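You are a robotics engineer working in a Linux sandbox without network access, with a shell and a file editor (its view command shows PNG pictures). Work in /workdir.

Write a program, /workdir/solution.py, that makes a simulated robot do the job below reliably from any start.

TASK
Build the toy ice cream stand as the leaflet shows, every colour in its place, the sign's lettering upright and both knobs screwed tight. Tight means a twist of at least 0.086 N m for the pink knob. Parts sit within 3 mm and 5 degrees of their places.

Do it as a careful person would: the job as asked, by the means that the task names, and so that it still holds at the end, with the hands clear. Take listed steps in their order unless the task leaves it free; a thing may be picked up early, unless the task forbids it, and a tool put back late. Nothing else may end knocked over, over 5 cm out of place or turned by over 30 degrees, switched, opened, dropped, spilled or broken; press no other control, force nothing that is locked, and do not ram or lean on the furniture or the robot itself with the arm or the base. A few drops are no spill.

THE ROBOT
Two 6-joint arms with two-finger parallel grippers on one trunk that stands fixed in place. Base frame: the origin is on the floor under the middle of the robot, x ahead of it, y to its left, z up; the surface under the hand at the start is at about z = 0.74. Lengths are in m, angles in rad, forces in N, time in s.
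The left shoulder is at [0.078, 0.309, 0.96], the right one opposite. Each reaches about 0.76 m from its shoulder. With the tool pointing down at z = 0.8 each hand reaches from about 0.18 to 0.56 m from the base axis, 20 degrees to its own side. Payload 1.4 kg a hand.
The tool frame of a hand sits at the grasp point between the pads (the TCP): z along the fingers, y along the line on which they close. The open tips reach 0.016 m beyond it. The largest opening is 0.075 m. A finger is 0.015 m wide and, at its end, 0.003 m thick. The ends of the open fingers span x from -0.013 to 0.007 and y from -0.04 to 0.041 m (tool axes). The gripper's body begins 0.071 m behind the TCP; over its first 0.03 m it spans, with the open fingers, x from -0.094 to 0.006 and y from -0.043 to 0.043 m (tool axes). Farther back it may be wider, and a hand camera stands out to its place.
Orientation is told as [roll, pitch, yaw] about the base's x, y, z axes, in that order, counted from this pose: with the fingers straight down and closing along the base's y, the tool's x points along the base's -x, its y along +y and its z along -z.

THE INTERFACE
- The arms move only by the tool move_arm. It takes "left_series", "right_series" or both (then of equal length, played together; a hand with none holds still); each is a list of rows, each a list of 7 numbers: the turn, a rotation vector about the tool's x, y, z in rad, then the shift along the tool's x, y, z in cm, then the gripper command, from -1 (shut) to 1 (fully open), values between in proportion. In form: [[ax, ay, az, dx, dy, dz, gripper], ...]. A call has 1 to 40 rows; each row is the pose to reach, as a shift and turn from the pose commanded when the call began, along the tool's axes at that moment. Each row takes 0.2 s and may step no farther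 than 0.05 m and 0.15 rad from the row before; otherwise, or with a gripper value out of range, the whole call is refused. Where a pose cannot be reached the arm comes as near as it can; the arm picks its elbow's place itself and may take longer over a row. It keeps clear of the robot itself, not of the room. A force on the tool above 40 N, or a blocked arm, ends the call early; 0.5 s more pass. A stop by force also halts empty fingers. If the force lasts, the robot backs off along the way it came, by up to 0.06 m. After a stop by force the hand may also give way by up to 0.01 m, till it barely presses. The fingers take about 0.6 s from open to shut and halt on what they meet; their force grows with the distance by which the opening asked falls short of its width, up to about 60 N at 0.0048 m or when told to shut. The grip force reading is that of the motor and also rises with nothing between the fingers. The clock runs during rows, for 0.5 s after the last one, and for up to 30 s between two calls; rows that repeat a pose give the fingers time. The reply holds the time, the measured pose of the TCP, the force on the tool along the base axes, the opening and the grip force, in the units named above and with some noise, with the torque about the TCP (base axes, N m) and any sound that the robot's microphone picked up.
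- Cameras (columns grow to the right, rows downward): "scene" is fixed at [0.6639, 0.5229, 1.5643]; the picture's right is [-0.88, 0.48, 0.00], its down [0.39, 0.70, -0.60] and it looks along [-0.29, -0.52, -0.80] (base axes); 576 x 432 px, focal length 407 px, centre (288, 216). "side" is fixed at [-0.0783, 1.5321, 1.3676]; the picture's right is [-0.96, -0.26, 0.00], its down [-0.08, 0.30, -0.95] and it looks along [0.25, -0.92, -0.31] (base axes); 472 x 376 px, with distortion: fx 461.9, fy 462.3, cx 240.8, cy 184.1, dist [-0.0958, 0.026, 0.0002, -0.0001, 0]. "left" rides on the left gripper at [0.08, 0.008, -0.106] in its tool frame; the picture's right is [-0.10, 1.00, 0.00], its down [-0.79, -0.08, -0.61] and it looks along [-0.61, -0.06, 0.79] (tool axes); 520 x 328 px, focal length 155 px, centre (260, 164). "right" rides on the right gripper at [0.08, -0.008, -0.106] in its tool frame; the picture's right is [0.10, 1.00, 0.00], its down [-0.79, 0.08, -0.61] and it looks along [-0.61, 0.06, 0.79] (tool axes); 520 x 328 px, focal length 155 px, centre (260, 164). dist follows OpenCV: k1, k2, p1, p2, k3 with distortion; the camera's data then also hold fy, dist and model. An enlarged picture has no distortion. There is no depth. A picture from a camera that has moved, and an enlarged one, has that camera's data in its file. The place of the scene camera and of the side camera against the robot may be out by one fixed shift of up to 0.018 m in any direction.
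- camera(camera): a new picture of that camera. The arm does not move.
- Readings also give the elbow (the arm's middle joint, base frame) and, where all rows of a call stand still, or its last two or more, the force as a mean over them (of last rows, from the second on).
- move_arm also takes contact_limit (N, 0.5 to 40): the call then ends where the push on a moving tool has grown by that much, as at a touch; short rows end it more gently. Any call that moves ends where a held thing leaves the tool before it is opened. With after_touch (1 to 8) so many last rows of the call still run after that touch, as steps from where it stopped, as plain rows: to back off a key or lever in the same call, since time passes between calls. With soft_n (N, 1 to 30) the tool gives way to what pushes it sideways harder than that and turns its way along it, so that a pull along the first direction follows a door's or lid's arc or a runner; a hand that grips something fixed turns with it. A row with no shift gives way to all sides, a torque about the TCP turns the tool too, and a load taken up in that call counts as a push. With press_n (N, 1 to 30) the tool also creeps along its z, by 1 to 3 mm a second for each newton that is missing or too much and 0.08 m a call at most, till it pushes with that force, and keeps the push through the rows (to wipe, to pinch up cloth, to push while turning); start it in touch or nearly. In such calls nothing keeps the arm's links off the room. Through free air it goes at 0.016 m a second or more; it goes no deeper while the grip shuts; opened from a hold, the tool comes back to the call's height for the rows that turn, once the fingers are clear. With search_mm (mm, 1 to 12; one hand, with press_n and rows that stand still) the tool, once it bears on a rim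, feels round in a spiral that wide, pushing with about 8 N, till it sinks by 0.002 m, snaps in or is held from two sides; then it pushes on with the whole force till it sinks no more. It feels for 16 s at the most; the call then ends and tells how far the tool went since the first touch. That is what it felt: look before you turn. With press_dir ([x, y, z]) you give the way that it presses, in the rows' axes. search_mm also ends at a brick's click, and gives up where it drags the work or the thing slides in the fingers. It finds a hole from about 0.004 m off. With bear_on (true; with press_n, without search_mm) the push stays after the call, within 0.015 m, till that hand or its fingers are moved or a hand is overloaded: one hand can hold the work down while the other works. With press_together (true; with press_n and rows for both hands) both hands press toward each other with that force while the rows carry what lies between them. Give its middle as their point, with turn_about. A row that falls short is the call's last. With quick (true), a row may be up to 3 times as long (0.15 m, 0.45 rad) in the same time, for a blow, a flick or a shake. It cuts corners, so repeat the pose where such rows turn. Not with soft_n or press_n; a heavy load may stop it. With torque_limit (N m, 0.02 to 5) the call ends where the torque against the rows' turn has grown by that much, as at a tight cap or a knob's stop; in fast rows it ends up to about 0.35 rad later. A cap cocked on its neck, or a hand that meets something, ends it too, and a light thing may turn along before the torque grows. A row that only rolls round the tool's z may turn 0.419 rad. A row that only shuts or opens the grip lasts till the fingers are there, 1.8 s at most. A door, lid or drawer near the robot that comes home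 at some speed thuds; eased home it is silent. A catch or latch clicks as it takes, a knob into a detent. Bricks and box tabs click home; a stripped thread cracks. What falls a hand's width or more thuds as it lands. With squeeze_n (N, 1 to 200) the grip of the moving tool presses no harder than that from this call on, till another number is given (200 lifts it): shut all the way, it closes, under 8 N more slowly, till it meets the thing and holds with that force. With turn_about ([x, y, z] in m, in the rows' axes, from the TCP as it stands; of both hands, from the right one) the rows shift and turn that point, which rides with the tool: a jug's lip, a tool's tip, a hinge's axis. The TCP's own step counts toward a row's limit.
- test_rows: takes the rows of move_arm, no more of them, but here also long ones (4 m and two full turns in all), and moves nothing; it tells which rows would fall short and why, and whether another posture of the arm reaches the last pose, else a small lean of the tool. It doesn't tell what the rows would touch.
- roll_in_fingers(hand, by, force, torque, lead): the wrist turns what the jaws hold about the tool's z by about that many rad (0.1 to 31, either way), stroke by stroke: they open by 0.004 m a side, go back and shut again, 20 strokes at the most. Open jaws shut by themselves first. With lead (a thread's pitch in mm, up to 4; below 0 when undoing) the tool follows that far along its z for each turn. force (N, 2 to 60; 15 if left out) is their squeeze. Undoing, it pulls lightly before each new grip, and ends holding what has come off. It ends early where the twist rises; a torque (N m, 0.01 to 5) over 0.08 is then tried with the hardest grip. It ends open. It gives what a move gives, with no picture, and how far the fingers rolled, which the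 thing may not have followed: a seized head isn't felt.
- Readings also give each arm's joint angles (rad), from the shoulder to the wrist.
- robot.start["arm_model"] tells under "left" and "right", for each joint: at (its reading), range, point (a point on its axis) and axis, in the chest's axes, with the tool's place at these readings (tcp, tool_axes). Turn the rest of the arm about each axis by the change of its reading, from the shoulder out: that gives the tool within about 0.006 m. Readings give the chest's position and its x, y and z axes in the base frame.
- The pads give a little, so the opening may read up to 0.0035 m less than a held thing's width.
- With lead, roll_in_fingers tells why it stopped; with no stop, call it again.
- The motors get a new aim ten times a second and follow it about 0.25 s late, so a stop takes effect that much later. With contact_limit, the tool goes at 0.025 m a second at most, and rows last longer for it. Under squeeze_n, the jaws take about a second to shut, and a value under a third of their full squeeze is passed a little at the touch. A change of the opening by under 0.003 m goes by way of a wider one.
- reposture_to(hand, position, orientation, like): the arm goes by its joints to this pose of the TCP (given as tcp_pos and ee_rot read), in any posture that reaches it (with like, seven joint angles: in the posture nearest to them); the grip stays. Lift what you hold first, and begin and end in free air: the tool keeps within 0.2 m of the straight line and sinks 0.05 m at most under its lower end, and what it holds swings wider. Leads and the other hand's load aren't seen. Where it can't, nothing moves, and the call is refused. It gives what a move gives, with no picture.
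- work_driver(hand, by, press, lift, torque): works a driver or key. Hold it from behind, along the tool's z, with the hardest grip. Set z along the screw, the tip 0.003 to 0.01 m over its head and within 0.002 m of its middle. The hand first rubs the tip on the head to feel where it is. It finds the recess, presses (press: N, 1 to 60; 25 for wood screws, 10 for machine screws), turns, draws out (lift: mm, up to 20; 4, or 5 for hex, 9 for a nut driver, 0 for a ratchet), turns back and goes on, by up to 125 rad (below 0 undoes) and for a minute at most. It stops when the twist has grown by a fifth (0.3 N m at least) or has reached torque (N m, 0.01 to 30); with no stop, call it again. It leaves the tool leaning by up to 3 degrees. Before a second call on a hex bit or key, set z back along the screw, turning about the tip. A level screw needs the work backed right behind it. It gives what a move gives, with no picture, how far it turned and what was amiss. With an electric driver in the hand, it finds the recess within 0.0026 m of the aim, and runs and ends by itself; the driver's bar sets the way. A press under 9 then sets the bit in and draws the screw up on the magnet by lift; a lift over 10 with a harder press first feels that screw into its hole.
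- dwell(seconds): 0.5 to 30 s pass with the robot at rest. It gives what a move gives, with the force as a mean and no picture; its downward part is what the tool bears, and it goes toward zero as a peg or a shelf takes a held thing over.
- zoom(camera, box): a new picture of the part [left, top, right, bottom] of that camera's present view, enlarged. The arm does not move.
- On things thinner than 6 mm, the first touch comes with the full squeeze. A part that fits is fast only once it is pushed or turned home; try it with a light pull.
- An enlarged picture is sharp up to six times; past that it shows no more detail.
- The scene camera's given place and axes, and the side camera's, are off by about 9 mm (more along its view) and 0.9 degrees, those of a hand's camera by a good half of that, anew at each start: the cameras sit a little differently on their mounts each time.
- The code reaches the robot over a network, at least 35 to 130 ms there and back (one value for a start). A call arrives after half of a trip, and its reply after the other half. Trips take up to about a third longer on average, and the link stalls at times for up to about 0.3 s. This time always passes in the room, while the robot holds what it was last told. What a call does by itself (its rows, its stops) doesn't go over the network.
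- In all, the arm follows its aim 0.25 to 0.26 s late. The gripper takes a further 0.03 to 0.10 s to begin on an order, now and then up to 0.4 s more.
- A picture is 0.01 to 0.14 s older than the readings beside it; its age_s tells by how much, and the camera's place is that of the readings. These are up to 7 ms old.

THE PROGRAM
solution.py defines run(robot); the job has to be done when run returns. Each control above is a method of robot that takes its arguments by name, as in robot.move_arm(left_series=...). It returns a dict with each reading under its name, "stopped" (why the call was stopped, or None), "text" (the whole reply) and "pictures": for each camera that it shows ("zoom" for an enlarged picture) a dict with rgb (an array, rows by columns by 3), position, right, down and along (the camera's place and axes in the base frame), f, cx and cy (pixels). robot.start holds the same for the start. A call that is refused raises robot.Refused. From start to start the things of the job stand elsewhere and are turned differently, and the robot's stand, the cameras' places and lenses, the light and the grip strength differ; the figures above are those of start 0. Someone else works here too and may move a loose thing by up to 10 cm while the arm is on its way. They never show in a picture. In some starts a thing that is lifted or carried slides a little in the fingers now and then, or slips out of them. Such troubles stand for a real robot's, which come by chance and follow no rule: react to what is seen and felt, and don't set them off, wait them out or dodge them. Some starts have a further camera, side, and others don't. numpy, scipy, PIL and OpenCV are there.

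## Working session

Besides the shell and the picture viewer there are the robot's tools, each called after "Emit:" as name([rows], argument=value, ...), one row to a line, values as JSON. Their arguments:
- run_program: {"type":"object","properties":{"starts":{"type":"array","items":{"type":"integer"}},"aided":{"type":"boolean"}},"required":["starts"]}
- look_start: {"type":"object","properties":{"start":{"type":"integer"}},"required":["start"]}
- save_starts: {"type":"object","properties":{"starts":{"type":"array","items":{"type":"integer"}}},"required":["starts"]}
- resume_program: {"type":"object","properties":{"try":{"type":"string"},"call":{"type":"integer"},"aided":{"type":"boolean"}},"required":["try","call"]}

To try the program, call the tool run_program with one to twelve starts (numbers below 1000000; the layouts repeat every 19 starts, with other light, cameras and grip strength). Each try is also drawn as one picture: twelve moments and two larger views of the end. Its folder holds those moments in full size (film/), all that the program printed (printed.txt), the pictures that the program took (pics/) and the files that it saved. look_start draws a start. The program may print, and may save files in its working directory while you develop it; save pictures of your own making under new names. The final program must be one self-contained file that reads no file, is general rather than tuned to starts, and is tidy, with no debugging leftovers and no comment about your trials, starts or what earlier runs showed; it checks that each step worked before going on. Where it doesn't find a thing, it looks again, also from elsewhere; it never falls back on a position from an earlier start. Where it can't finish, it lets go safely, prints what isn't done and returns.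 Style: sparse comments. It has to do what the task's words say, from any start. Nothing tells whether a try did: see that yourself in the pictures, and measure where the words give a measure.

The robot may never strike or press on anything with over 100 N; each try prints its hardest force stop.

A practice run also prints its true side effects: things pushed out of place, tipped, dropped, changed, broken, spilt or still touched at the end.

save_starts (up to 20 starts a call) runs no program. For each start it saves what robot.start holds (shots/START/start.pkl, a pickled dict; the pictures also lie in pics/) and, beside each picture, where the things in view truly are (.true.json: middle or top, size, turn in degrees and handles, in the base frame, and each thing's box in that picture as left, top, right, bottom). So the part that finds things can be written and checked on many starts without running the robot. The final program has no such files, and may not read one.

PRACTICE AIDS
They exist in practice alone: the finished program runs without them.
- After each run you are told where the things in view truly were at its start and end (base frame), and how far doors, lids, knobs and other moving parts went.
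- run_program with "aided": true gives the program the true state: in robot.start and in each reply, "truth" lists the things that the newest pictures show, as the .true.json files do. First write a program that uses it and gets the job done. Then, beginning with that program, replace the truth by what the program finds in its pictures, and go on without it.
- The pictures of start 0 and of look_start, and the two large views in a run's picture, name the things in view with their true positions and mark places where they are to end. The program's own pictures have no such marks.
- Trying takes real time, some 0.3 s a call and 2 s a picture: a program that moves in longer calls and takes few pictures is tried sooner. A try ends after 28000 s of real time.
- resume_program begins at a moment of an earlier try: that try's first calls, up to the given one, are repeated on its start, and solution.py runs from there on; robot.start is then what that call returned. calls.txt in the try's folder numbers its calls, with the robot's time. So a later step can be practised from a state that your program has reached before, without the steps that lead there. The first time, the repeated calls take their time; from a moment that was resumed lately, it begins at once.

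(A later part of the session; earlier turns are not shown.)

Emit:
run_program(starts=[2092,2093,2096,2099,2100,2102,2106,2107,2108,2114])

```text
start 2092: the program ran to its end; ended at 1124 s after 827 calls; force stops 0; side effects: none; picture: runs/037_start2092/film.png
truly, at the start (base frame, m): toy ice cream counter middle [0.403, -0.058, 0.758], turned -87.0 degrees; toy cone middle [0.622, -0.095, 0.773], turned 149.0 degrees; pink toy scoop middle [0.359, -0.313, 0.762], turned -170.0 degrees; brown toy scoop middle [0.402, -0.437, 0.762], turned 62.0 degrees; toy cream swirl middle [0.497, 0.115, 0.757], turned 180.0 degrees; toy cone middle [0.534, -0.193, 0.773], turned -70.0 degrees; yellow toy scoop middle [0.569, 0.13, 0.762], turned 112.0 degrees; green toy scoop middle [0.265, 0.108, 0.762], turned -113.0 degrees; toy cherry middle [0.599, -0.235, 0.754], turned -89.0 degrees; toy cone middle [0.437, 0.187, 0.773], turned -53.0 degrees; blue toy scoop middle [0.612, -0.372, 0.762], turned -140.0 degrees; purple toy scoop middle [0.563, 0.207, 0.762], turned 111.0 degrees; toy toffee stick middle [0.266, -0.323, 0.759], turned -66.0 degrees; green post middle [0.487, -0.27, 0.851], turned -88.0 degrees; green post middle [0.49, -0.326, 0.851], turned -88.0 degrees; ice cream sign middle [0.251, -0.107, 0.76], turned -97.0 degrees
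truly, at the end (base frame, m): toy ice cream counter middle [0.403, -0.058, 0.758], turned -87.0 degrees; toy cone middle [0.376, -0.06, 0.791], turned 166.0 degrees; pink toy scoop middle [0.371, 0.01, 0.836], turned -124.0 degrees; brown toy scoop middle [0.372, 0.01, 0.87], turned 133.0 degrees; toy cream swirl middle [0.372, 0.01, 0.899], turned 153.0 degrees; toy cone middle [0.379, -0.129, 0.791], turned 2.0 degrees; yellow toy scoop middle [0.376, -0.06, 0.836], turned 78.0 degrees; green toy scoop middle [0.376, -0.06, 0.87], turned -142.0 degrees; toy cherry middle [0.377, -0.059, 0.895], turned -39.0 degrees; toy cone middle [0.372, 0.01, 0.791], turned -80.0 degrees; blue toy scoop middle [0.379, -0.13, 0.836], turned -115.0 degrees; purple toy scoop middle [0.379, -0.13, 0.87], turned 70.0 degrees; toy toffee stick middle [0.379, -0.13, 0.901], turned 25.0 degrees; green post middle [0.442, 0.062, 0.864], turned 1.0 degrees; green post middle [0.454, -0.174, 0.864], turned -89.0 degrees; ice cream sign middle [0.448, -0.057, 0.938], turned -87.0 degrees
Trouble: the cone is not where it was
The stand is built and both knobs are tight.

start 2093: the program ran to its end; ended at 1054 s after 800 calls; force stops 0; side effects: none; picture: runs/037_start2093/film.png
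truly, at the start (base frame, m): toy ice cream counter middle [0.412, -0.059, 0.758], turned -86.0 degrees; toy cone middle [0.278, 0.219, 0.773], turned -162.0 degrees; pink toy scoop middle [0.334, -0.287, 0.762], turned -108.0 degrees; brown toy scoop middle [0.34, -0.456, 0.762], turned 70.0 degrees; toy cream swirl middle [0.604, 0.268, 0.757], turned 2.0 degrees; toy cone middle [0.56, -0.23, 0.773], turned 120.0 degrees; yellow toy scoop middle [0.44, 0.191, 0.762], turned 15.0 degrees; green toy scoop middle [0.34, 0.3, 0.762], turned 9.0 degrees; toy cherry middle [0.596, -0.099, 0.754], turned -16.0 degrees; toy cone middle [0.279, 0.132, 0.773], turned -43.0 degrees; blue toy scoop middle [0.499, -0.457, 0.762], turned -24.0 degrees; purple toy scoop middle [0.433, 0.276, 0.762], turned 40.0 degrees; toy toffee stick middle [0.222, -0.087, 0.759], turned 156.0 degrees; green post middle [0.508, -0.308, 0.851], turned -86.0 degrees; green post middle [0.512, -0.364, 0.851], turned -86.0 degrees; ice cream sign middle [0.274, -0.077, 0.76], turned -90.0 degrees
truly, at the end (base frame, m): toy ice cream counter middle [0.412, -0.059, 0.758], turned -86.0 degrees; toy cone middle [0.389, -0.131, 0.791], turned -162.0 degrees; pink toy scoop middle [0.38, 0.01, 0.836], turned -78.0 degrees; brown toy scoop middle [0.38, 0.01, 0.87], turned 143.0 degrees; toy cream swirl middle [0.38, 0.01, 0.899], turned -33.0 degrees; toy cone middle [0.384, -0.061, 0.791], turned 151.0 degrees; yellow toy scoop middle [0.384, -0.061, 0.836], turned -19.0 degrees; green toy scoop middle [0.384, -0.062, 0.87], turned -40.0 degrees; toy cherry middle [0.383, -0.062, 0.895], turned -3.0 degrees; toy cone middle [0.379, 0.01, 0.791], turned -62.0 degrees; blue toy scoop middle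 [0.389, -0.13, 0.836], turned 23.0 degrees; purple toy scoop middle [0.389, -0.13, 0.87], turned -8.0 degrees; toy toffee stick middle [0.389, -0.131, 0.901], turned -66.0 degrees; green post middle [0.449, 0.062, 0.864], turned 2.0 degrees; green post middle [0.465, -0.174, 0.864], turned 3.0 degrees; ice cream sign middle [0.457, -0.056, 0.938], turned -86.0 degrees
The stand is built and both knobs are tight.

start 2096: the program ran to its end; ended at 1053 s after 843 calls; force stops 0; side effects: none; picture: runs/037_start2096/film.png
truly, at the start (base frame, m): toy ice cream counter middle [0.389, -0.009, 0.758], turned 91.0 degrees; toy cone middle [0.504, -0.025, 0.773], turned -2.0 degrees; pink toy scoop middle [0.304, -0.21, 0.762], turned 70.0 degrees; brown toy scoop middle [0.614, -0.282, 0.762], turned 154.0 degrees; toy cream swirl middle [0.617, -0.037, 0.757], turned -41.0 degrees; toy cone middle [0.277, -0.365, 0.773], turned 71.0 degrees; yellow toy scoop middle [0.568, 0.162, 0.762], turned -66.0 degrees; green toy scoop middle [0.259, 0.184, 0.762], turned -69.0 degrees; toy cherry middle [0.236, -0.134, 0.754], turned 124.0 degrees; toy cone middle [0.389, 0.24, 0.773], turned -166.0 degrees; blue toy scoop middle [0.544, -0.366, 0.762], turned 176.0 degrees; purple toy scoop middle [0.313, 0.34, 0.762], turned -5.0 degrees; toy toffee stick middle [0.536, -0.175, 0.759], turned -29.0 degrees; green post middle [0.403, -0.227, 0.851], turned -70.0 degrees; green post middle [0.422, -0.28, 0.851], turned -70.0 degrees; ice cream sign middle [0.285, -0.03, 0.76], turned -90.0 degrees
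truly, at the end (base frame, m): toy ice cream counter middle [0.389, -0.009, 0.758], turned 91.0 degrees; toy cone middle [0.419, -0.079, 0.791], turned 0.0 degrees; pink toy scoop middle [0.419, -0.079, 0.836], turned 42.0 degrees; brown toy scoop middle [0.419, -0.079, 0.87], turned -176.0 degrees; toy cream swirl middle [0.419, -0.079, 0.899], turned -41.0 degrees; toy cone middle [0.416, 0.061, 0.791], turned 166.0 degrees; yellow toy scoop middle [0.417, -0.009, 0.836], turned -94.0 degrees; green toy scoop middle [0.417, -0.008, 0.87], turned -82.0 degrees; toy cherry middle [0.417, -0.008, 0.895], turned 81.0 degrees; toy cone middle [0.417, -0.009, 0.791], turned 163.0 degrees; blue toy scoop middle [0.416, 0.061, 0.836], turned -124.0 degrees; purple toy scoop middle [0.416, 0.061, 0.87], turned -71.0 degrees; toy toffee stick middle [0.416, 0.06, 0.901], turned 13.0 degrees; green post middle [0.34, 0.108, 0.864], turned -1.0 degrees; green post middle [0.346, -0.128, 0.864], turned -89.0 degrees; ice cream sign middle [0.342, -0.01, 0.938], turned -89.0 degrees
Trouble: the post does not go in
The stand is built and both knobs are tight.

start 2099: the program ran to its end; ended at 1054 s after 1269 calls; force stops 0; side effects: none; picture: runs/037_start2099/film.png
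truly, at the start (base frame, m): toy ice cream counter middle [0.417, -0.047, 0.758], turned -87.0 degrees; toy cone middle [0.443, 0.218, 0.773], turned 102.0 degrees; pink toy scoop middle [0.322, -0.384, 0.762], turned 38.0 degrees; brown toy scoop middle [0.279, -0.221, 0.762], turned -12.0 degrees; toy cream swirl middle [0.519, 0.28, 0.757], turned -152.0 degrees; toy cone middle [0.595, 0.081, 0.773], turned -11.0 degrees; yellow toy scoop middle [0.598, 0.146, 0.762], turned 176.0 degrees; green toy scoop middle [0.263, 0.179, 0.762], turned -49.0 degrees; toy cherry middle [0.319, -0.305, 0.754], turned 169.0 degrees; toy cone middle [0.359, 0.221, 0.773], turned -100.0 degrees; blue toy scoop middle [0.462, -0.404, 0.762], turned 128.0 degrees; purple toy scoop middle [0.317, 0.325, 0.762], turned -22.0 degrees; toy toffee stick middle [0.242, -0.045, 0.759], turned 35.0 degrees; green post middle [0.567, -0.2, 0.851], turned -110.0 degrees; green post middle [0.548, -0.252, 0.851], turned -110.0 degrees; ice cream sign middle [0.285, -0.03, 0.76], turned -90.0 degrees
truly, at the end (base frame, m): toy ice cream counter middle [0.417, -0.047, 0.758], turned -87.0 degrees; toy cone middle [0.386, 0.022, 0.791], turned 69.0 degrees; pink toy scoop middle [0.386, 0.022, 0.836], turned 103.0 degrees; brown toy scoop middle [0.386, 0.022, 0.87], turned -29.0 degrees; toy cream swirl middle [0.386, 0.022, 0.899], turned 167.0 degrees; toy cone middle [0.393, -0.118, 0.791], turned -37.0 degrees; yellow toy scoop middle [0.389, -0.048, 0.836], turned 140.0 degrees; green toy scoop middle [0.39, -0.048, 0.87], turned -72.0 degrees; toy cherry middle [0.39, -0.048, 0.895], turned -157.0 degrees; toy cone middle [0.389, -0.049, 0.791], turned -138.0 degrees; blue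 toy scoop middle [0.392, -0.118, 0.836], turned 176.0 degrees; purple toy scoop middle [0.392, -0.119, 0.87], turned -108.0 degrees; toy toffee stick middle [0.393, -0.119, 0.901], turned -22.0 degrees; green post middle [0.459, 0.066, 0.864], turned -87.0 degrees; green post middle [0.468, -0.162, 0.864], turned -177.0 degrees; ice cream sign middle [0.479, -0.055, 0.923], turned -81.0 degrees
Trouble: the fingers missed the post
Trouble: the sign does not sit right
Trouble: the sign is not where it was
Trouble: the sign was not found
Trouble: the sign was not found
Trouble: the sign was not found
Trouble: the sign was not found
Trouble: the sign was not found
Trouble: the sign was not found
Trouble: the sign was not found
Trouble: the sign was not found
Not done: sign, knob, knob.

start 2100: the program ran to its end; ended at 1159 s after 897 calls; force stops 0; side effects: none; picture: runs/037_start2100/film.png
truly, at the start (base frame, m): toy ice cream counter middle [0.469, 0.055, 0.758], turned 6.0 degrees; toy cone middle [0.344, 0.183, 0.773], turned 40.0 degrees; pink toy scoop middle [0.454, -0.198, 0.762], turned -163.0 degrees; brown toy scoop middle [0.277, -0.233, 0.762], turned 122.0 degrees; toy cream swirl middle [0.456, 0.298, 0.757], turned -177.0 degrees; toy cone middle [0.263, -0.312, 0.773], turned 155.0 degrees; yellow toy scoop middle [0.523, 0.197, 0.762], turned 29.0 degrees; green toy scoop middle [0.31, 0.26, 0.762], turned -75.0 degrees; toy cherry middle [0.287, -0.149, 0.754], turned 100.0 degrees; toy cone middle [0.392, 0.47, 0.773], turned -3.0 degrees; blue toy scoop middle [0.596, -0.27, 0.762], turned -108.0 degrees; purple toy scoop middle [0.44, 0.209, 0.762], turned -165.0 degrees; toy toffee stick middle [0.372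, -0.127, 0.759], turned -162.0 degrees; green post middle [0.549, -0.118, 0.851], turned -74.0 degrees; green post middle [0.565, -0.171, 0.851], turned -74.0 degrees; ice cream sign middle [0.25, 0.054, 0.76], turned -90.0 degrees
truly, at the end (base frame, m): toy ice cream counter middle [0.469, 0.055, 0.758], turned 6.0 degrees; toy cone middle [0.472, 0.027, 0.791], turned 14.0 degrees; pink toy scoop middle [0.402, 0.02, 0.836], turned -137.0 degrees; brown toy scoop middle [0.403, 0.02, 0.87], turned 105.0 degrees; toy cream swirl middle [0.403, 0.02, 0.899], turned 144.0 degrees; toy cone middle [0.541, 0.034, 0.791], turned -95.0 degrees; yellow toy scoop middle [0.472, 0.026, 0.836], turned 12.0 degrees; green toy scoop middle [0.472, 0.026, 0.87], turned -69.0 degrees; toy cherry middle [0.472, 0.026, 0.895], turned 129.0 degrees; toy cone middle [0.402, 0.02, 0.791], turned -69.0 degrees; blue toy scoop middle [0.542, 0.034, 0.836], turned -71.0 degrees; purple toy scoop middle [0.542, 0.033, 0.87], turned -175.0 degrees; toy toffee stick middle [0.542, 0.034, 0.901], turned -140.0 degrees; green post middle [0.582, 0.112, 0.864], turned -86.0 degrees; green post middle [0.347, 0.089, 0.864], turned 4.0 degrees; ice cream sign middle [0.464, 0.102, 0.938], turned 5.0 degrees
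Trouble: the cone is not where it was
Trouble: the right arm fell short
The stand is built and both knobs are tight.

start 2102: the program ran to its end; ended at 1540 s after 1936 calls; force stops 0; side effects: none; picture: runs/037_start2102/film.png
truly, at the start (base frame, m): toy ice cream counter middle [0.458, -0.115, 0.758], turned -89.0 degrees; toy cone middle [0.504, 0.342, 0.773], turned 61.0 degrees; pink toy scoop middle [0.514, -0.426, 0.762], turned -28.0 degrees; brown toy scoop middle [0.414, -0.359, 0.762], turned 5.0 degrees; toy cream swirl middle [0.472, 0.277, 0.757], turned -94.0 degrees; toy cone middle [0.693, -0.159, 0.773], turned -56.0 degrees; yellow toy scoop middle [0.664, 0.247, 0.762], turned 24.0 degrees; green toy scoop middle [0.311, 0.109, 0.762], turned 61.0 degrees; toy cherry middle [0.297, -0.194, 0.754], turned 145.0 degrees; toy cone middle [0.492, 0.103, 0.773], turned -16.0 degrees; blue toy scoop middle [0.689, -0.332, 0.762], turned 98.0 degrees; purple toy scoop middle [0.427, 0.19, 0.762], turned 24.0 degrees; toy toffee stick middle [0.472, -0.304, 0.759], turned 27.0 degrees; green post middle [0.585, -0.292, 0.851], turned -90.0 degrees; green post middle [0.585, -0.348, 0.851], turned -90.0 degrees; ice cream sign middle [0.357, -0.108, 0.76], turned -89.0 degrees
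truly, at the end (base frame, m): toy ice cream counter middle [0.459, -0.115, 0.758], turned -89.0 degrees; toy cone middle [0.429, -0.045, 0.791], turned 12.0 degrees; pink toy scoop middle [0.429, -0.044, 0.836], turned 28.0 degrees; brown toy scoop middle [0.43, -0.044, 0.87], turned 44.0 degrees; toy cream swirl middle [0.43, -0.044, 0.899], turned -112.0 degrees; toy cone middle [0.432, -0.185, 0.791], turned -52.0 degrees; yellow toy scoop middle [0.431, -0.115, 0.836], turned 24.0 degrees; green toy scoop middle [0.432, -0.115, 0.87], turned 23.0 degrees; toy cherry middle [0.431, -0.115, 0.895], turned 124.0 degrees; toy cone middle [0.431, -0.115, 0.791], turned -46.0 degrees; blue toy scoop middle [0.433, -0.185, 0.836], turned 172.0 degrees; purple toy scoop middle [0.433, -0.185, 0.87], turned -11.0 degrees; toy toffee stick middle [0.433, -0.185, 0.901], turned 48.0 degrees; green post middle [0.502, 0.004, 0.864], turned -88.0 degrees; green post middle [0.288, 0.027, 0.749], turned -94.0 degrees; ice cream sign middle [0.357, -0.108, 0.76], turned -89.0 degrees
Trouble: the yellow is not where it was
Trouble: the right arm fell short
Trouble: the right arm fell short
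Trouble: stopped in row 4 (right hand): the arm was blocked; the commanded pose is now the measured one
Trouble: the post does not go in
Trouble: the post does not go in
Trouble: the post does not go in
Trouble: the post does not go in
Trouble: the post does not go in
Trouble: the post does not go in
Trouble: stopped in row 4 (right hand): the arm was blocked; the commanded pose is now the measured one
Trouble: no way to set the post as it is held
Trouble: the post does not go in
Trouble: the post did not stay where it was set
Trouble: the fingers did not get to the post
Trouble: no way to bring the post
Trouble: no way to bring the post
Trouble: no way to bring the post
Trouble: no way to bring the post
Trouble: no way to bring the post
Trouble: no way to bring the post
Trouble: no way to bring the post
Trouble: no way to bring the post
Not done: post, sign, knob, knob.

start 2106: the program ran to its end; ended at 1124 s after 829 calls; force stops 0; side effects: none; picture: runs/037_start2106/film.png
truly, at the start (base frame, m): toy ice cream counter middle [0.458, 0.01, 0.758], turned -90.0 degrees; toy cone middle [0.649, 0.053, 0.773], turned 138.0 degrees; pink toy scoop middle [0.309, -0.347, 0.762], turned 39.0 degrees; brown toy scoop middle [0.429, -0.248, 0.762], turned 98.0 degrees; toy cream swirl middle [0.633, 0.27, 0.757], turned -23.0 degrees; toy cone middle [0.513, -0.283, 0.773], turned 94.0 degrees; yellow toy scoop middle [0.481, 0.461, 0.762], turned -115.0 degrees; green toy scoop middle [0.408, 0.227, 0.762], turned -92.0 degrees; toy cherry middle [0.653, -0.026, 0.754], turned -127.0 degrees; toy cone middle [0.489, 0.356, 0.773], turned 42.0 degrees; blue toy scoop middle [0.447, -0.181, 0.762], turned 179.0 degrees; purple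 toy scoop middle [0.321, 0.279, 0.762], turned -104.0 degrees; toy toffee stick middle [0.309, -0.215, 0.759], turned 145.0 degrees; green post middle [0.599, -0.115, 0.851], turned -106.0 degrees; green post middle [0.583, -0.169, 0.851], turned -106.0 degrees; ice cream sign middle [0.347, 0.014, 0.76], turned -96.0 degrees
truly, at the end (base frame, m): toy ice cream counter middle [0.458, 0.01, 0.758], turned -90.0 degrees; toy cone middle [0.431, -0.06, 0.791], turned 102.0 degrees; pink toy scoop middle [0.43, 0.081, 0.836], turned 123.0 degrees; brown toy scoop middle [0.43, 0.081, 0.87], turned 137.0 degrees; toy cream swirl middle [0.43, 0.081, 0.899], turned -46.0 degrees; toy cone middle [0.43, 0.08, 0.791], turned 137.0 degrees; yellow toy scoop middle [0.43, 0.009, 0.836], turned 177.0 degrees; green toy scoop middle [0.431, 0.009, 0.87], turned -124.0 degrees; toy cherry middle [0.431, 0.009, 0.895], turned -115.0 degrees; toy cone middle [0.43, 0.01, 0.791], turned -3.0 degrees; blue toy scoop middle [0.431, -0.06, 0.836], turned -175.0 degrees; purple toy scoop middle [0.431, -0.06, 0.87], turned -134.0 degrees; toy toffee stick middle [0.431, -0.06, 0.901], turned 135.0 degrees; green post middle [0.504, -0.108, 0.864], turned -92.0 degrees; green post middle [0.504, 0.128, 0.864], turned -2.0 degrees; ice cream sign middle [0.504, 0.01, 0.938], turned -90.0 degrees
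The stand is built and both knobs are tight.

start 2107: the program ran to its end; ended at 1085 s after 872 calls; force stops 0; side effects: none; picture: runs/037_start2107/film.png
truly, at the start (base frame, m): toy ice cream counter middle [0.365, -0.097, 0.758], turned -99.0 degrees; toy cone middle [0.503, 0.114, 0.773], turned -175.0 degrees; pink toy scoop middle [0.253, -0.29, 0.762], turned 52.0 degrees; brown toy scoop middle [0.289, -0.424, 0.762], turned -45.0 degrees; toy cream swirl middle [0.397, 0.194, 0.757], turned -118.0 degrees; toy cone middle [0.529, -0.02, 0.773], turned -159.0 degrees; yellow toy scoop middle [0.555, 0.22, 0.762], turned -21.0 degrees; green toy scoop middle [0.212, 0.11, 0.762], turned 33.0 degrees; toy cherry middle [0.415, -0.36, 0.754], turned 75.0 degrees; toy cone middle [0.572, 0.097, 0.773], turned -81.0 degrees; blue toy scoop middle [0.537, -0.111, 0.762], turned 179.0 degrees; purple toy scoop middle [0.254, 0.229, 0.762], turned 155.0 degrees; toy toffee stick middle [0.445, -0.421, 0.759], turned 145.0 degrees; green post middle [0.533, -0.217, 0.851], turned -92.0 degrees; green post middle [0.531, -0.272, 0.851], turned -92.0 degrees; ice cream sign middle [0.194, -0.093, 0.76], turned -92.0 degrees
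truly, at the end (base frame, m): toy ice cream counter middle [0.365, -0.097, 0.758], turned -99.0 degrees; toy cone middle [0.337, -0.093, 0.791], turned 150.0 degrees; pink toy scoop middle [0.348, -0.024, 0.836], turned 170.0 degrees; brown toy scoop middle [0.348, -0.024, 0.87], turned 50.0 degrees; toy cream swirl middle [0.348, -0.024, 0.899], turned -151.0 degrees; toy cone middle [0.348, -0.024, 0.791], turned -144.0 degrees; yellow toy scoop middle [0.337, -0.093, 0.836], turned -75.0 degrees; green toy scoop middle [0.337, -0.093, 0.87], turned 4.0 degrees; toy cherry middle [0.337, -0.094, 0.895], turned 117.0 degrees; toy cone middle [0.326, -0.162, 0.791], turned -120.0 degrees; blue toy scoop middle [0.326, -0.162, 0.836], turned -175.0 degrees; purple toy scoop middle [0.327, -0.162, 0.87], turned 99.0 degrees; toy toffee stick middle [0.327, -0.162, 0.901], turned -168.0 degrees; green post middle [0.428, 0.013, 0.864], turned -11.0 degrees; green post middle [0.391, -0.221, 0.864], turned -100.0 degrees; ice cream sign middle [0.409, -0.104, 0.938], turned -99.0 degrees
The stand is built and both knobs are tight.

start 2108: the program ran to its end; ended at 1080 s after 894 calls; force stops 0; side effects: none; picture: runs/037_start2108/film.png
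truly, at the start (base frame, m): toy ice cream counter middle [0.349, -0.108, 0.758], turned -88.0 degrees; toy cone middle [0.25, 0.162, 0.773], turned -55.0 degrees; pink toy scoop middle [0.211, -0.312, 0.762], turned 139.0 degrees; brown toy scoop middle [0.316, -0.306, 0.762], turned -161.0 degrees; toy cream swirl middle [0.352, 0.085, 0.757], turned 116.0 degrees; toy cone middle [0.269, -0.386, 0.773], turned 170.0 degrees; yellow toy scoop middle [0.5, 0.0, 0.762], turned 83.0 degrees; green toy scoop middle [0.518, 0.14, 0.762], turned -22.0 degrees; toy cherry middle [0.458, -0.097, 0.754], turned -13.0 degrees; toy cone middle [0.57, 0.234, 0.773], turned -98.0 degrees; blue toy scoop middle [0.449, -0.439, 0.762], turned 80.0 degrees; purple toy scoop middle [0.391, 0.298, 0.762], turned 90.0 degrees; toy toffee stick middle [0.522, -0.105, 0.759], turned 177.0 degrees; green post middle [0.492, -0.268, 0.851], turned -103.0 degrees; green post middle [0.48, -0.323, 0.851], turned -103.0 degrees; ice cream sign middle [0.221, -0.072, 0.76], turned -85.0 degrees
truly, at the end (base frame, m): toy ice cream counter middle [0.349, -0.108, 0.758], turned -88.0 degrees; toy cone middle [0.319, -0.04, 0.791], turned -74.0 degrees; pink toy scoop middle [0.319, -0.04, 0.836], turned 89.0 degrees; brown toy scoop middle [0.319, -0.039, 0.87], turned -138.0 degrees; toy cream swirl middle [0.319, -0.039, 0.899], turned 103.0 degrees; toy cone middle [0.322, -0.109, 0.791], turned -88.0 degrees; yellow toy scoop middle [0.321, -0.109, 0.836], turned 86.0 degrees; green toy scoop middle [0.322, -0.109, 0.87], turned -57.0 degrees; toy cherry middle [0.322, -0.109, 0.895], turned -80.0 degrees; toy cone middle [0.324, -0.18, 0.791], turned -129.0 degrees; blue toy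 scoop middle [0.324, -0.18, 0.836], turned 120.0 degrees; purple toy scoop middle [0.324, -0.18, 0.87], turned 31.0 degrees; toy toffee stick middle [0.324, -0.18, 0.901], turned 179.0 degrees; green post middle [0.399, -0.225, 0.864], turned -90.0 degrees; green post middle [0.39, 0.011, 0.864], turned -90.0 degrees; ice cream sign middle [0.395, -0.107, 0.938], turned -88.0 degrees
Trouble: the cone is not where it was
Trouble: the pink is not where it was
The stand is built and both knobs are tight.

start 2114: the program ran to its end; ended at 1165 s after 897 calls; force stops 0; side effects: none; picture: runs/037_start2114/film.png
truly, at the start (base frame, m): toy ice cream counter middle [0.47, -0.08, 0.758], turned -90.0 degrees; toy cone middle [0.669, 0.031, 0.773], turned 11.0 degrees; pink toy scoop middle [0.419, -0.291, 0.762], turned -42.0 degrees; brown toy scoop middle [0.438, -0.385, 0.762], turned 11.0 degrees; toy cream swirl middle [0.672, -0.082, 0.757], turned 86.0 degrees; toy cone middle [0.544, -0.474, 0.773], turned -135.0 degrees; yellow toy scoop middle [0.364, 0.113, 0.762], turned -177.0 degrees; green toy scoop middle [0.647, 0.112, 0.762], turned 107.0 degrees; toy cherry middle [0.326, -0.3, 0.754], turned 174.0 degrees; toy cone middle [0.511, 0.197, 0.773], turned 140.0 degrees; blue toy scoop middle [0.378, -0.462, 0.762], turned -56.0 degrees; purple toy scoop middle [0.349, 0.294, 0.762], turned -134.0 degrees; toy toffee stick middle [0.621, -0.048, 0.759], turned 106.0 degrees; green post middle [0.549, -0.265, 0.851], turned -75.0 degrees; green post middle [0.564, -0.319, 0.851], turned -75.0 degrees; ice cream sign middle [0.348, -0.064, 0.76], turned -88.0 degrees
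truly, at the end (base frame, m): toy ice cream counter middle [0.47, -0.08, 0.758], turned -90.0 degrees; toy cone middle [0.442, -0.15, 0.791], turned 29.0 degrees; pink toy scoop middle [0.443, -0.01, 0.836], turned -5.0 degrees; brown toy scoop middle [0.443, -0.01, 0.87], turned 63.0 degrees; toy cream swirl middle [0.443, -0.011, 0.899], turned 72.0 degrees; toy cone middle [0.442, -0.081, 0.791], turned -54.0 degrees; yellow toy scoop middle [0.443, -0.081, 0.836], turned 143.0 degrees; green toy scoop middle [0.443, -0.081, 0.87], turned 62.0 degrees; toy cherry middle [0.443, -0.081, 0.895], turned -157.0 degrees; toy cone middle [0.442, -0.011, 0.791], turned 115.0 degrees; blue toy scoop middle [0.443, -0.15, 0.836], turned -11.0 degrees; purple toy scoop middle [0.443, -0.151, 0.87], turned 138.0 degrees; toy toffee stick middle [0.443, -0.15, 0.901], turned 100.0 degrees; green post middle [0.515, -0.198, 0.864], turned -92.0 degrees; green post middle [0.515, 0.038, 0.864], turned -92.0 degrees; ice cream sign middle [0.515, -0.08, 0.938], turned -90.0 degrees
Trouble: the cone is not where it was
Trouble: stopped in row 7 (right hand): the held thing left the tool; the commanded pose is now the measured one
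The stand is built and both knobs are tight.
```

```bash
cd /workdir; cp final_036.py solution.py; F='grep -v -e " firm" -e STASH -e beliefs -e "register" -e "  final" -e "hand off"'; awk '/choose post/{p=1} /sign was not found/{exit} p' runs/037_start2099/dbg.txt | eval $F | sed -E 's/(blue|pink|yellow|brown|green|purple|cone|cherry|swirl|toffee):[0-9.]+\[[0-9, ]+\] //g; s/array//g; s/ +/ /g' | cut -c1-200 | head -90
```

```text
[451 455] choose post right 4.2 tilt 35 grip [ 0. 0. 140.] lean 0.00 [0.5 0.1 0.8]
[451 455] travel right 0.018 [([ 0.415, -0.13 , 0.97 ]), ([ 0.498, -0.276, 0.951]), ([ 0.518, -0.275, 0.929])]
[455 460] look post:0.77[135, 122, 67] post:0.91[87, 92, 90] hand [ 2.1 0.3 -1.3 13.3 15.7 -1. ]
[457 462] look post:0.96[129] post:0.94[87] hand [ 0.2048 0.2552 -0.0432 0.705 -0.8175 0.3549]
[458 464] at grasp [ 0.4 -0.1 -1. -3.1 1.3 -6.4]
[459 466] width 0.0231 0.018
[459 466] TROUBLE the fingers missed the post
[460 467] travel right 0.004 [([ 0.456, -0.289, 0.928]), ([ 0.24, -0.42, 1. ])]
[493 492] counter 0.65 [ 0.4162 -0.0458 0.74 ] -1.5195824800423696
[493 492] choose post right 3.5 tilt 35 grip [ 0. 0. 140.] lean 0.00 [0.5 0.1 0.8]
[493 492] travel right 0.018 [([ 0.369, -0.232, 0.975]), ([ 0.529, -0.186, 0.931])]
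[497 499] look post:0.99[119, 31, 88] post:0.98[135, 86, 93] hand [ 0.4 -0.4 -0.7 1.8 -0.7 1.7]
[499 502] look post:0.97[124] post:0.97[125] hand [-0.0352 0.1813 0.1282 0.3132 -0.2605 0.1455]
[500 503] at grasp [ 0.6 1.1 0.8 2.7 -2.6 2. ]
[501 505] width 0.0172 0.018
[502 506] travel right 0.018 [([ 0.477, -0.044, 0.981]), ([0.446, 0.074, 0.945])]
[507 509] look post:0.93[94, 101, 84, 28] counter:0.97[54, 56, 265, 74] hand [-1.2 0.9 1.1 -3.6 -4.5 5.2]
[507 509] travel right 0.018 [([0.446, 0.073, 0.944])]
[512 512] look post:0.98[93, 100, 88, 24] counter:0.97[40, 41, 256, 74] hand [-0.9 0.8 -0.1 -0.1 1.2 2.4]
[516 514] look post:0.96[93, 93, 24] counter:0.96[44, 247, 67] hand [ 0.1778 0.1114 0.0216 -0.5804 -0.1521 0.7822]
[516 514] aim [ 2.2 2. 32.7 7.9 -8.6 4.7]
[517 518] down [ 1. 0.6 4.5 3.1 -1.7 0.1] [0.2 0.5 0.3]
[518 519] home [ 1.4 0.2 -0.4 2.3 -2.8 -0.1] [1.6 2. 3.7]
[522 522] look post:0.96[97, 137] counter:0.98[47, 212] hand [ 0.2025 -0.9639 0.1528 -0.8456 -0.6929 -0.2424]
[522 522] confirm [ 0.9 0.1 0.4 -0.6 -7.3 -3128.9]
[522 522] choose post right 4.1 tilt 40 grip [ 0. 0. 140.] lean 0.00 [ 0.5 -0.2 0.8]
[522 522] travel right 0.018 [([0.406, 0.069, 0.955]), ([ 0.435, -0.18 , 0.957]), ([ 0.509, -0.291, 0.949]), ([ 0.529, -0.29 , 0.927])]
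[526 532] look post:0.99[129, 131, 113] hand [ 1.3 -0.4 -0.5 5.2 11.7 0.2]
[528 534] look post:0.96[114] hand [-0.0244 0.0177 0.0594 0.2843 -0.0417 0.0373]
[529 535] at grasp [ 0.5 0.5 -0.2 0.2 -4.8 -2.4]
[530 537] width 0.0169 0.018
[531 538] travel right 0.018 [([ 0.474, -0.175, 0.973]), ([ 0.458, -0.162, 0.943])]
[536 541] look post:0.97[102, 96, 82, 78] counter:0.90[49, 37, 72, 192] hand [ 0.6 0.2 -0.2 2.4 -0.6 -1. ]
[540 544] look post:0.97[100, 88, 82] counter:0.89[47, 64, 169] hand [-0.0552 0.638 0.269 0.5018 0.1861 0.4436]
[540 544] aim [ 1.3 0.9 29.2 -2.9 -6.4 -2.6]
[541 547] down [ 5.2 1.2 16.2 -0.1 -15.6 0.8] [-0.3 0.4 7.5]
[546 549] look post:0.96[100, 88, 82] counter:0.91[46, 65, 172] hand [-0.1046 0.2851 -0.1012 -0.1878 0.7882 0.5504]
[546 549] aim [-2. 0.6 30.9 2.4 9.9 0.4]
[547 552] down [1.6 0.9 6.6 4.8 1.3 0.2] [-1.3 -0.5 -0.3]
[548 554] home [ 1.6 0.9 -0.1 4.7 1.3 -0.3] [-0.2 -0.4 4.2]
[553 557] look post:0.98[104, 138, 95] counter:0.94[48, 67, 196] hand [ 0.12 -0.5487 0.3183 0.0524 -0.6789 0.2386]
[553 557] confirm [ 0.4 0.6 -0.2 0.6 -0.5 -14.9]
[553 557] choose sign left 3.2 tilt 40 grip [30. -0. 22.] lean 0.00 [ 0.5 -0. 0.9]
[553 557] travel right 0.018 [([ 0.372, -0.217, 0.974]), ([ 0.24, -0.42, 1. ])]
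[554 564] travel left 0.018 [([0.247, 0.434, 1.024]), ([0.318, 0.217, 0.896]), ([0.284, 0.013, 0.814])]
[558 570] look counter:0.95[80, 31, 94] sign:0.83[102, 161, 223] hand [ 1.6 0.1 1.3 3.6 -0.7 3.1]
[560 572] look counter:0.91[51] sign:0.96[112] hand [-0.6 0.4 0.3 1.5 0.1 -1.7]
[561 574] at grasp [ 0.8 -1.7 0.1 -4.5 -1.2 -7.6]
[562 575] width 0.0218 0.022
[563 576] travel left 0.018 [([0.348, 0.018, 0.967]), ([ 0.428, -0. , 1.016]), ([ 0.46 , -0.006, 1.019])]
[567 582] look sign:0.92[118, 34, 16] post:0.96[0, 0, 74] post:0.35[0, 0, 0] hand [-1. -0.3 -0.9 -3.7 -3.2 0.2]
[567 582] travel left 0.018 [([ 0.466, -0.004, 1.021])]
[568 584] resync [ -2.9 2.3 -11.5 25.1 32.6 2.7]
[572 585] look sign:0.84[110, 42, 30] post:0.87[0, 0, 72] post:0.35[0, 0, 0] hand [ 0.4 -0.1 0.2 -0.9 1.8 -3.5]
[575 588] look sign:0.80[114, 31] post:0.79[0, 58] post:0.35[0, 0] hand [ 0.3 -0.2 -0.2 -0. 0.1 -2.5]
[575 588] aim [ 1.8 0.4 59.3 -4.2 2.8 -2.3]
[576 590] down [ 2.5 0.8 39.6 2.4 -1.7 0.1] [ 1.1 -1.2 -0.4]
[577 592] stage [ 0.3 -0.6 24.9 2.1 -1.7 -0.2] [ 1.2 -1.9 0.2]
[578 593] stage [-0.5 -0.9 13.4 -3.4 -0.3 1.9] [ 6.4 -3.3 -0.5]
[579 594] home [ 0.5 -1.5 -0.2 -5.2 -2.9 3.3] [0.2 0.6 0.6]
[584 597] look sign:0.41[79, 70, 141] hand [-0.6 -1.3 0.1 1.7 -1.2 7.9]
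[584 597] confirm [ -1.8 3.9 -4.5 0.8 -60.2 3089. ]
[584 597] TROUBLE the sign does not sit right
[584 597] travel left 0.018 [([0.388, 0.165, 1.058]), ([0.287, 0.294, 1.025]), ([0.19, 0.5 , 1. ])]
[585 603] resync [ 5.9 -1.4 -11.3 -27.3 -39.7 1.7]
[617 604] counter 0.62 [ 0.4161 -0.0459 0.74 ] -1.5197017318248387
[617 604] choose sign right 2.3 tilt 45 grip [-30. 0. 22.] lean 0.00 [ 0.5 -0. 0.9]
[617 604] travel right 0.018 [([ 0.459, -0.079, 0.986])]
[621 614] look sign:0.44[71, 75, 256] post:0.72[46, 55, 36] hand [ 1.2 0.6 1.8 -2.4 0.4 2.5]
[623 616] look sign:0.23[71] post:0.87[59] hand [-0.1 0.9 -0.8 1. 6.5 -0.4]
[623 616] TROUBLE the sign is not where it was
[623 616] travel right 0.018 [([ 0.361, -0.193, 1.013]), ([ 0.24, -0.42, 1. ])]
[655 621] counter 0.61 [ 0.4161 -0.0459 0.74 ] -1.5196843275473046
[655 621] find sign 0.20 [0.6849 0.5614 0.7399] lean 0.00
[655 621] travel left 0.018 [([0.285, 0.336, 1.03 ])]
[662 630] travel left 0.018 [([0.331, 0.151, 1.03 ])]
[670 632] travel left 0.018 [([0.428, 0.315, 1.03 ])]
[678 635] travel left 0.018 [([0.19, 0.5 , 1. ])]
[679 638] travel right 0.018 [([ 0.275, -0.309, 1.03 ])]
[687 640] travel right 0.018 [([ 0.306, -0.113, 1.03 ])]
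[696 643] travel right 0.018 [([ 0.429, -0.315, 1.03 ])]
[704 646] travel right 0.018 [([ 0.24, -0.42, 1. ])]
[705 649] find sign 0.11 [0.6849 0.058 0.7404] lean 0.00
[705 649] find sign fallen 0.09 [0.1983 0.581 0.7512] lean 1.55
[705 649] find sign 0.11 [0.6849 0.058 0.7404] lean 0.00
```

```bash
cd /workdir; F='grep -v -e " firm" -e STASH -e beliefs -e "register" -e "  final" -e "hand off"'; awk '/choose post/{p=1} /post does not go in/{n++} n>1{exit} p' runs/037_start2102/dbg.txt | eval $F | sed -E 's/(blue|pink|yellow|brown|green|purple|cone|cherry|swirl|toffee):[0-9.]+\[[0-9, ]+\] //g; s/array//g; s/ +/ /g' | cut -c1-170 | head -110
```

```text
[435 530] choose post right 4.0 tilt 40 grip [ 0. 0. 140.] lean 0.00 [0.5 0. 0.8]
[435 530] travel right 0.018 [([ 0.473, -0.264, 0.998]), ([ 0.533, -0.37 , 0.961]), ([ 0.564, -0.386, 0.926])]
[438 537] look post:0.95[105, 134] post:0.73[126, 129] hand [-1.7 -0.1 0.2 -5.2 5.8 9.8]
[440 539] look post:0.97[93] post:0.79[117] hand [ 0.4 0.3 -0.1 1.1 -1.7 -1.6]
[441 541] >> move_arm right hand out of reach, approached as far as the arm can: row 5 (row 5: joint 4 at its end (1 is at the shoulder); short by 0.002 m and 0.105 rad)
[441 541] TROUBLE the right arm fell short
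[441 541] travel right 0.018 [([ 0.525, -0.509, 1. ]), ([ 0.26 , -0.561, 1.039]), ([ 0.11, -0.54, 1. ])]
[442 549] resync [-11.5 0.6 54.1 42.3 151.2 6.9]
[475 550] counter 0.71 [ 0.4576 -0.1165 0.74 ] -1.5534317330884162
[475 550] travel left 0.018 [([0.253, 0.25 , 1.03 ])]
[483 557] travel left 0.018 [([0.35 , 0.171, 1.03 ])]
[491 560] travel left 0.018 [([0.469, 0.316, 1.03 ])]
[498 563] travel left 0.018 [([0.24, 0.42, 1. ])]
[499 566] travel right 0.018 [([ 0.251, -0.345, 1.03 ])]
[506 570] travel right 0.018 [([ 0.352, -0.106, 1.03 ])]
[514 573] travel right 0.018 [([ 0.457, -0.279, 1.03 ])]
[522 577] travel right 0.018 [([ 0.11, -0.54, 1. ])]
[523 582] find post 0.33 [ 0.61 -0.3567 0.7442] lean 0.04
[523 582] find post fallen 0.07 [ 0.6451 -0.4435 0.7482] lean 1.34
[523 582] later post 2.2
[523 582] choose post right 4.3 tilt 30 grip [ 0. 0. 140.] lean 0.00 [0.5 0. 0.8]
[523 582] travel right 0.018 [([ 0.551, -0.289, 0.931])]
[526 596] look post:0.98[133, 82] post:0.79[124, 78] hand [ 0.0028 0.1334 0.2892 -1.1016 -0.2695 0.4066]
[528 598] look post:0.86[129] post:0.90[128] hand [ 0.0701 -0.0513 0.8173 -0.8797 -0.8456 0.0562]
[529 600] at grasp [ 1.5 1.2 0.6 2. -0.2 6.3]
[530 602] width 0.0172 0.018
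[531 603] travel right 0.018 [([ 0.512, -0.105, 0.977]), ([0.493, 0.002, 0.945])]
[536 607] look post:0.96[89, 88, 78, 73] counter:0.97[58, 62, 87, 94] hand [-1.1 -0. -0.2 -1.5 1.7 4.2]
[540 610] look post:0.93[85, 82, 75] counter:0.96[33, 67, 79] hand [-0.2 0.8 -0.4 1.9 -0. 0.2]
[540 610] aim [-2.6 -1.8 19.9 -4.5 10.4 -6.9]
[541 613] down [ 1.1 0.4 7.2 1.6 -5.2 -0.8] [0.4 1. 0.8]
[542 614] home [ 1.6 1. 0.1 4.6 -9.4 -0.6] [2.1 2.6 2.4]
[547 617] look post:0.96[99, 72, 116] counter:0.96[47, 85, 88] hand [-0.0327 -1.0742 -0.1867 -0.6543 -0.5208 0.799 ]
[547 617] confirm [ 1.1 0.3 0.1 1.6 0.8 1570.7]
[547 617] choose post right 3.9 tilt 40 grip [ 0. 0. 140.] lean 0.00 [ 0.5 -0.2 0.8]
[547 617] travel right 0.018 [([0.459, 0.001, 0.958]), ([ 0.464, -0.144, 0.97 ]), ([ 0.594, -0.328, 0.927])]
[551 623] look post:0.78[127, 107, 129] hand [ 0.8 -0.9 -0.8 -3.7 4.5 2.3]
[553 626] look post:0.97[121] hand [ 0.386 -0.5047 -0.4865 0.7589 -0.7889 0.6697]
[554 628] >> move_arm right hand out of reach, approached as far as the arm can: row 4 (row 4: the arm can't take that pose from this posture; short by 0.003 m and 0.122 
[554 628] TROUBLE the right arm fell short
[554 628] travel right 0.018 [([ 0.564, -0.307, 0.985]), ([ 0.367, -0.422, 1.004]), ([ 0.11, -0.54, 1. ])]
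[555 635] resync [ -2.1 -4.2 35.6 -34.9 152.9 2.5]
[588 637] counter 0.64 [ 0.4575 -0.1165 0.74 ] -1.5530399772428998
[588 637] travel left 0.018 [([0.273, 0.276, 1.03 ])]
[596 644] travel left 0.018 [([0.327, 0.12 , 1.03 ])]
[604 647] travel left 0.018 [([0.457, 0.255, 1.03 ])]
[612 650] travel left 0.018 [([0.24, 0.42, 1. ])]
[613 654] travel right 0.018 [([ 0.163, -0.475, 1.028]), ([ 0.276, -0.264, 1.03 ])]
[621 657] travel right 0.018 [([ 0.351, -0.116, 1.03 ])]
[630 661] travel right 0.018 [([ 0.434, -0.323, 1.03 ])]
[638 664] travel right 0.018 [([ 0.11, -0.54, 1. ])]
[639 669] resync [-0.8 6.1 -5.5 27.4 0.4 -3.7]
[640 670] find post 0.52 [ 0.5854 -0.3538 0.7456] lean 0.20
[640 670] find post fallen 0.13 [ 0.6631 -0.3689 0.7494] lean 1.39
[640 670] later post 1.9
[640 670] choose post right 3.9 tilt 35 grip [ 0. 0. 140.] lean 0.00 [ 0.5 -0.2 0.8]
[640 670] travel right 0.018 [([ 0.577, -0.377, 0.932])]
[643 684] look post:0.97[127, 129] hand [-0. -0.2 0.1 -3. 0.1 0.8]
[645 686] look post:0.94[117] hand [ 0.0261 -0.1129 0.2158 -0.3535 -0.1321 -0.0363]
[646 687] at grasp [-0.3 -3.2 0.1 4.8 3.3 3.6]
[647 689] width 0.0173 0.018
[648 690] travel right 0.018 [([ 0.552, -0.315, 0.974]), ([ 0.495, -0.234, 0.944])]
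[653 693] look post:0.96[94, 91, 49, 74] counter:0.69[59, 39, 99, 241] hand [-0.1601 0.504 -0.0293 -0.2204 -0.5521 0.1539]
[657 696] look post:0.92[95, 48, 76] counter:0.64[58, 94, 241] hand [ 0.0754 0.545 0.8278 0.7641 0.3096 -0.1845]
[657 696] aim [ 3.7 0.9 40.3 1.8 -7.4 -1.2]
[661 699] look post:0.94[99, 45, 77] counter:0.62[52, 103, 242] hand [ 0.3913 -0.2709 0.9372 -0.368 -0.4443 -0.8152]
[661 699] aim [ 13. 1.6 40.3 4.7 -53.1 -1.8]
[665 705] look post:0.65[101, 44, 77] counter:0.62[45, 102, 240] hand [ 0.3 -0.4 0.9 0.1 -1.3 -0.8]
[665 705] aim [ 14.6 2. 40.1 6.7 -49.5 -9.2]
[669 707] slid 0.58 > 0.55 [ -8.6 -0.3 -1.2 -10.3 89.1 28.7]
[669 707] look post:0.58[109, 42, 78] counter:0.63[42, 101, 240] hand [ 0.3 -0.6 0.8 0.5 -1.5 -1.2]
[669 707] aim [ 7.2 2.1 38.8 7.6 16.6 19.1]
[673 714] slid 0.55 > 0.49 [-7.9 -0. -0.2 3.2 65.7 -6.3]
[673 714] look post:0.55[115, 40, 77] counter:0.66[16, 98, 243] hand [-0.0465 0.1156 1.0396 1.1865 -0.7257 -0.1654]
[673 714] aim [10.3 2.6 39.7 12.9 -3.4 -7.4]
[677 717] look post:0.61[116, 42, 78] counter:0.66[8, 94, 242] hand [ 0.2507 -0.1572 0.6959 0.8216 0.4633 -0.2136]
[677 717] aim [ 15.8 2.3 38.4 6.4 -36.9 -13. ]
[680 720] look post:0.56[116, 78] counter:0.79[7, 242] hand [ 0.3797 -0.573 0.7094 -0.1831 0.7961 -0.1422]
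[680 720] aim [ 19.5 2.6 36.9 2.9 -39.4 -4.6]
[681 722] >> move_arm stops so far: 1 | stopped in row 4 (right hand): the arm was blocked; the commanded pose is now the measured one
[681 722] TROUBLE stopped in row 4 (right hand): the arm was blocked; the commanded pose is now the measured one
[682 724] >> move_arm stops so far: 1
[682 724] travel right 0.018 [([ 0.416, -0.247, 1. ]), ([ 0.291, -0.132, 0.93 ]), ([ 0.285, -0.09 , 0.903])]
[683 733] >> move_arm stops so far: 1
[683 733] resync [-14. -4.1 -1. -9.7 63.2 9.7]
[684 734] >> move_arm stops so far: 1
[688 734] look post:0.84[105, 67, 71, 80] counter:0.92[110, 178, 58, 34] hand [-0.9 -0.8 0.8 -1.3 -4.4 5.5]
[688 734] travel right 0.018 [([ 0.279, -0.093, 0.899])]
[689 740] >> move_arm stops so far: 1
[692 740] look post:0.97[106, 0, 73] counter:0.92[37, 62, 34] hand [-0.1 -0.4 2.8 2.7 0.5 -4.3]
[693 742] >> move_arm stops so far: 1
[695 742] look post:0.96[108, 78] counter:0.94[38, 28] hand [ 0.065 -0.1667 0.3662 -0.1112 -0.3274 0.0306]
[695 742] aim [ 2.5 -0.8 9.3 -8.7 -10.7 -2.2]
[696 744] >> move_arm stops so far: 1
[696 744] down [ 2.1 4. 0.2 11.9 -1. 4.7] [-0.9 -0.8 3.3]
[696 744] home [ 2.1 4. 0.2 11.9 -1. 4.7] [-0.9 -0.8 3.3]
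[697 746] >> move_arm stops so far: 1
[698 747] >> move_arm stops so far: 1
[700 747] look post:0.99[137, 123] hand [-0.0766 0.3053 -0.1313 0.1946 0.4622 0.0054]
[700 747] confirm [ 2.4 3.2 0.5 -0.7 -0.4 1575.2]
[700 747] travel right 0.018 [([ 0.169, -0.42 , 0.999]), ([ 0.11, -0.54, 1. ])]
[701 754] >> move_arm stops so far: 1
[733 754] counter 0.54 [ 0.4574 -0.1167 0.74 ] -1.5538959992994847
[733 754] choose post right 4.3 tilt 30 grip [ 0. 0. 140.] lean 0.00 [ 0.5 -0.2 0.8]
[733 754] travel right 0.018 [([ 0.113, -0.524, 1.014]), ([ 0.205, -0.31 , 1.069]), ([ 0.205, -0.137, 1.003]), ([ 0.249, -0.087, 0.928])]
[734 765] >> move_arm stops so far: 1
[737 765] look post:0.98[133, 125, 122] hand [-0.1 0.3 -0. 1.3 -0.2 -0.1]
[738 767] >> move_arm stops so far: 1
[739 767] look post:0.94[124] hand [ 0.0113 -0.0123 0.0331 -0.0046 -0.0615 -0.0038]
[740 769] >> move_arm stops so far: 1
```

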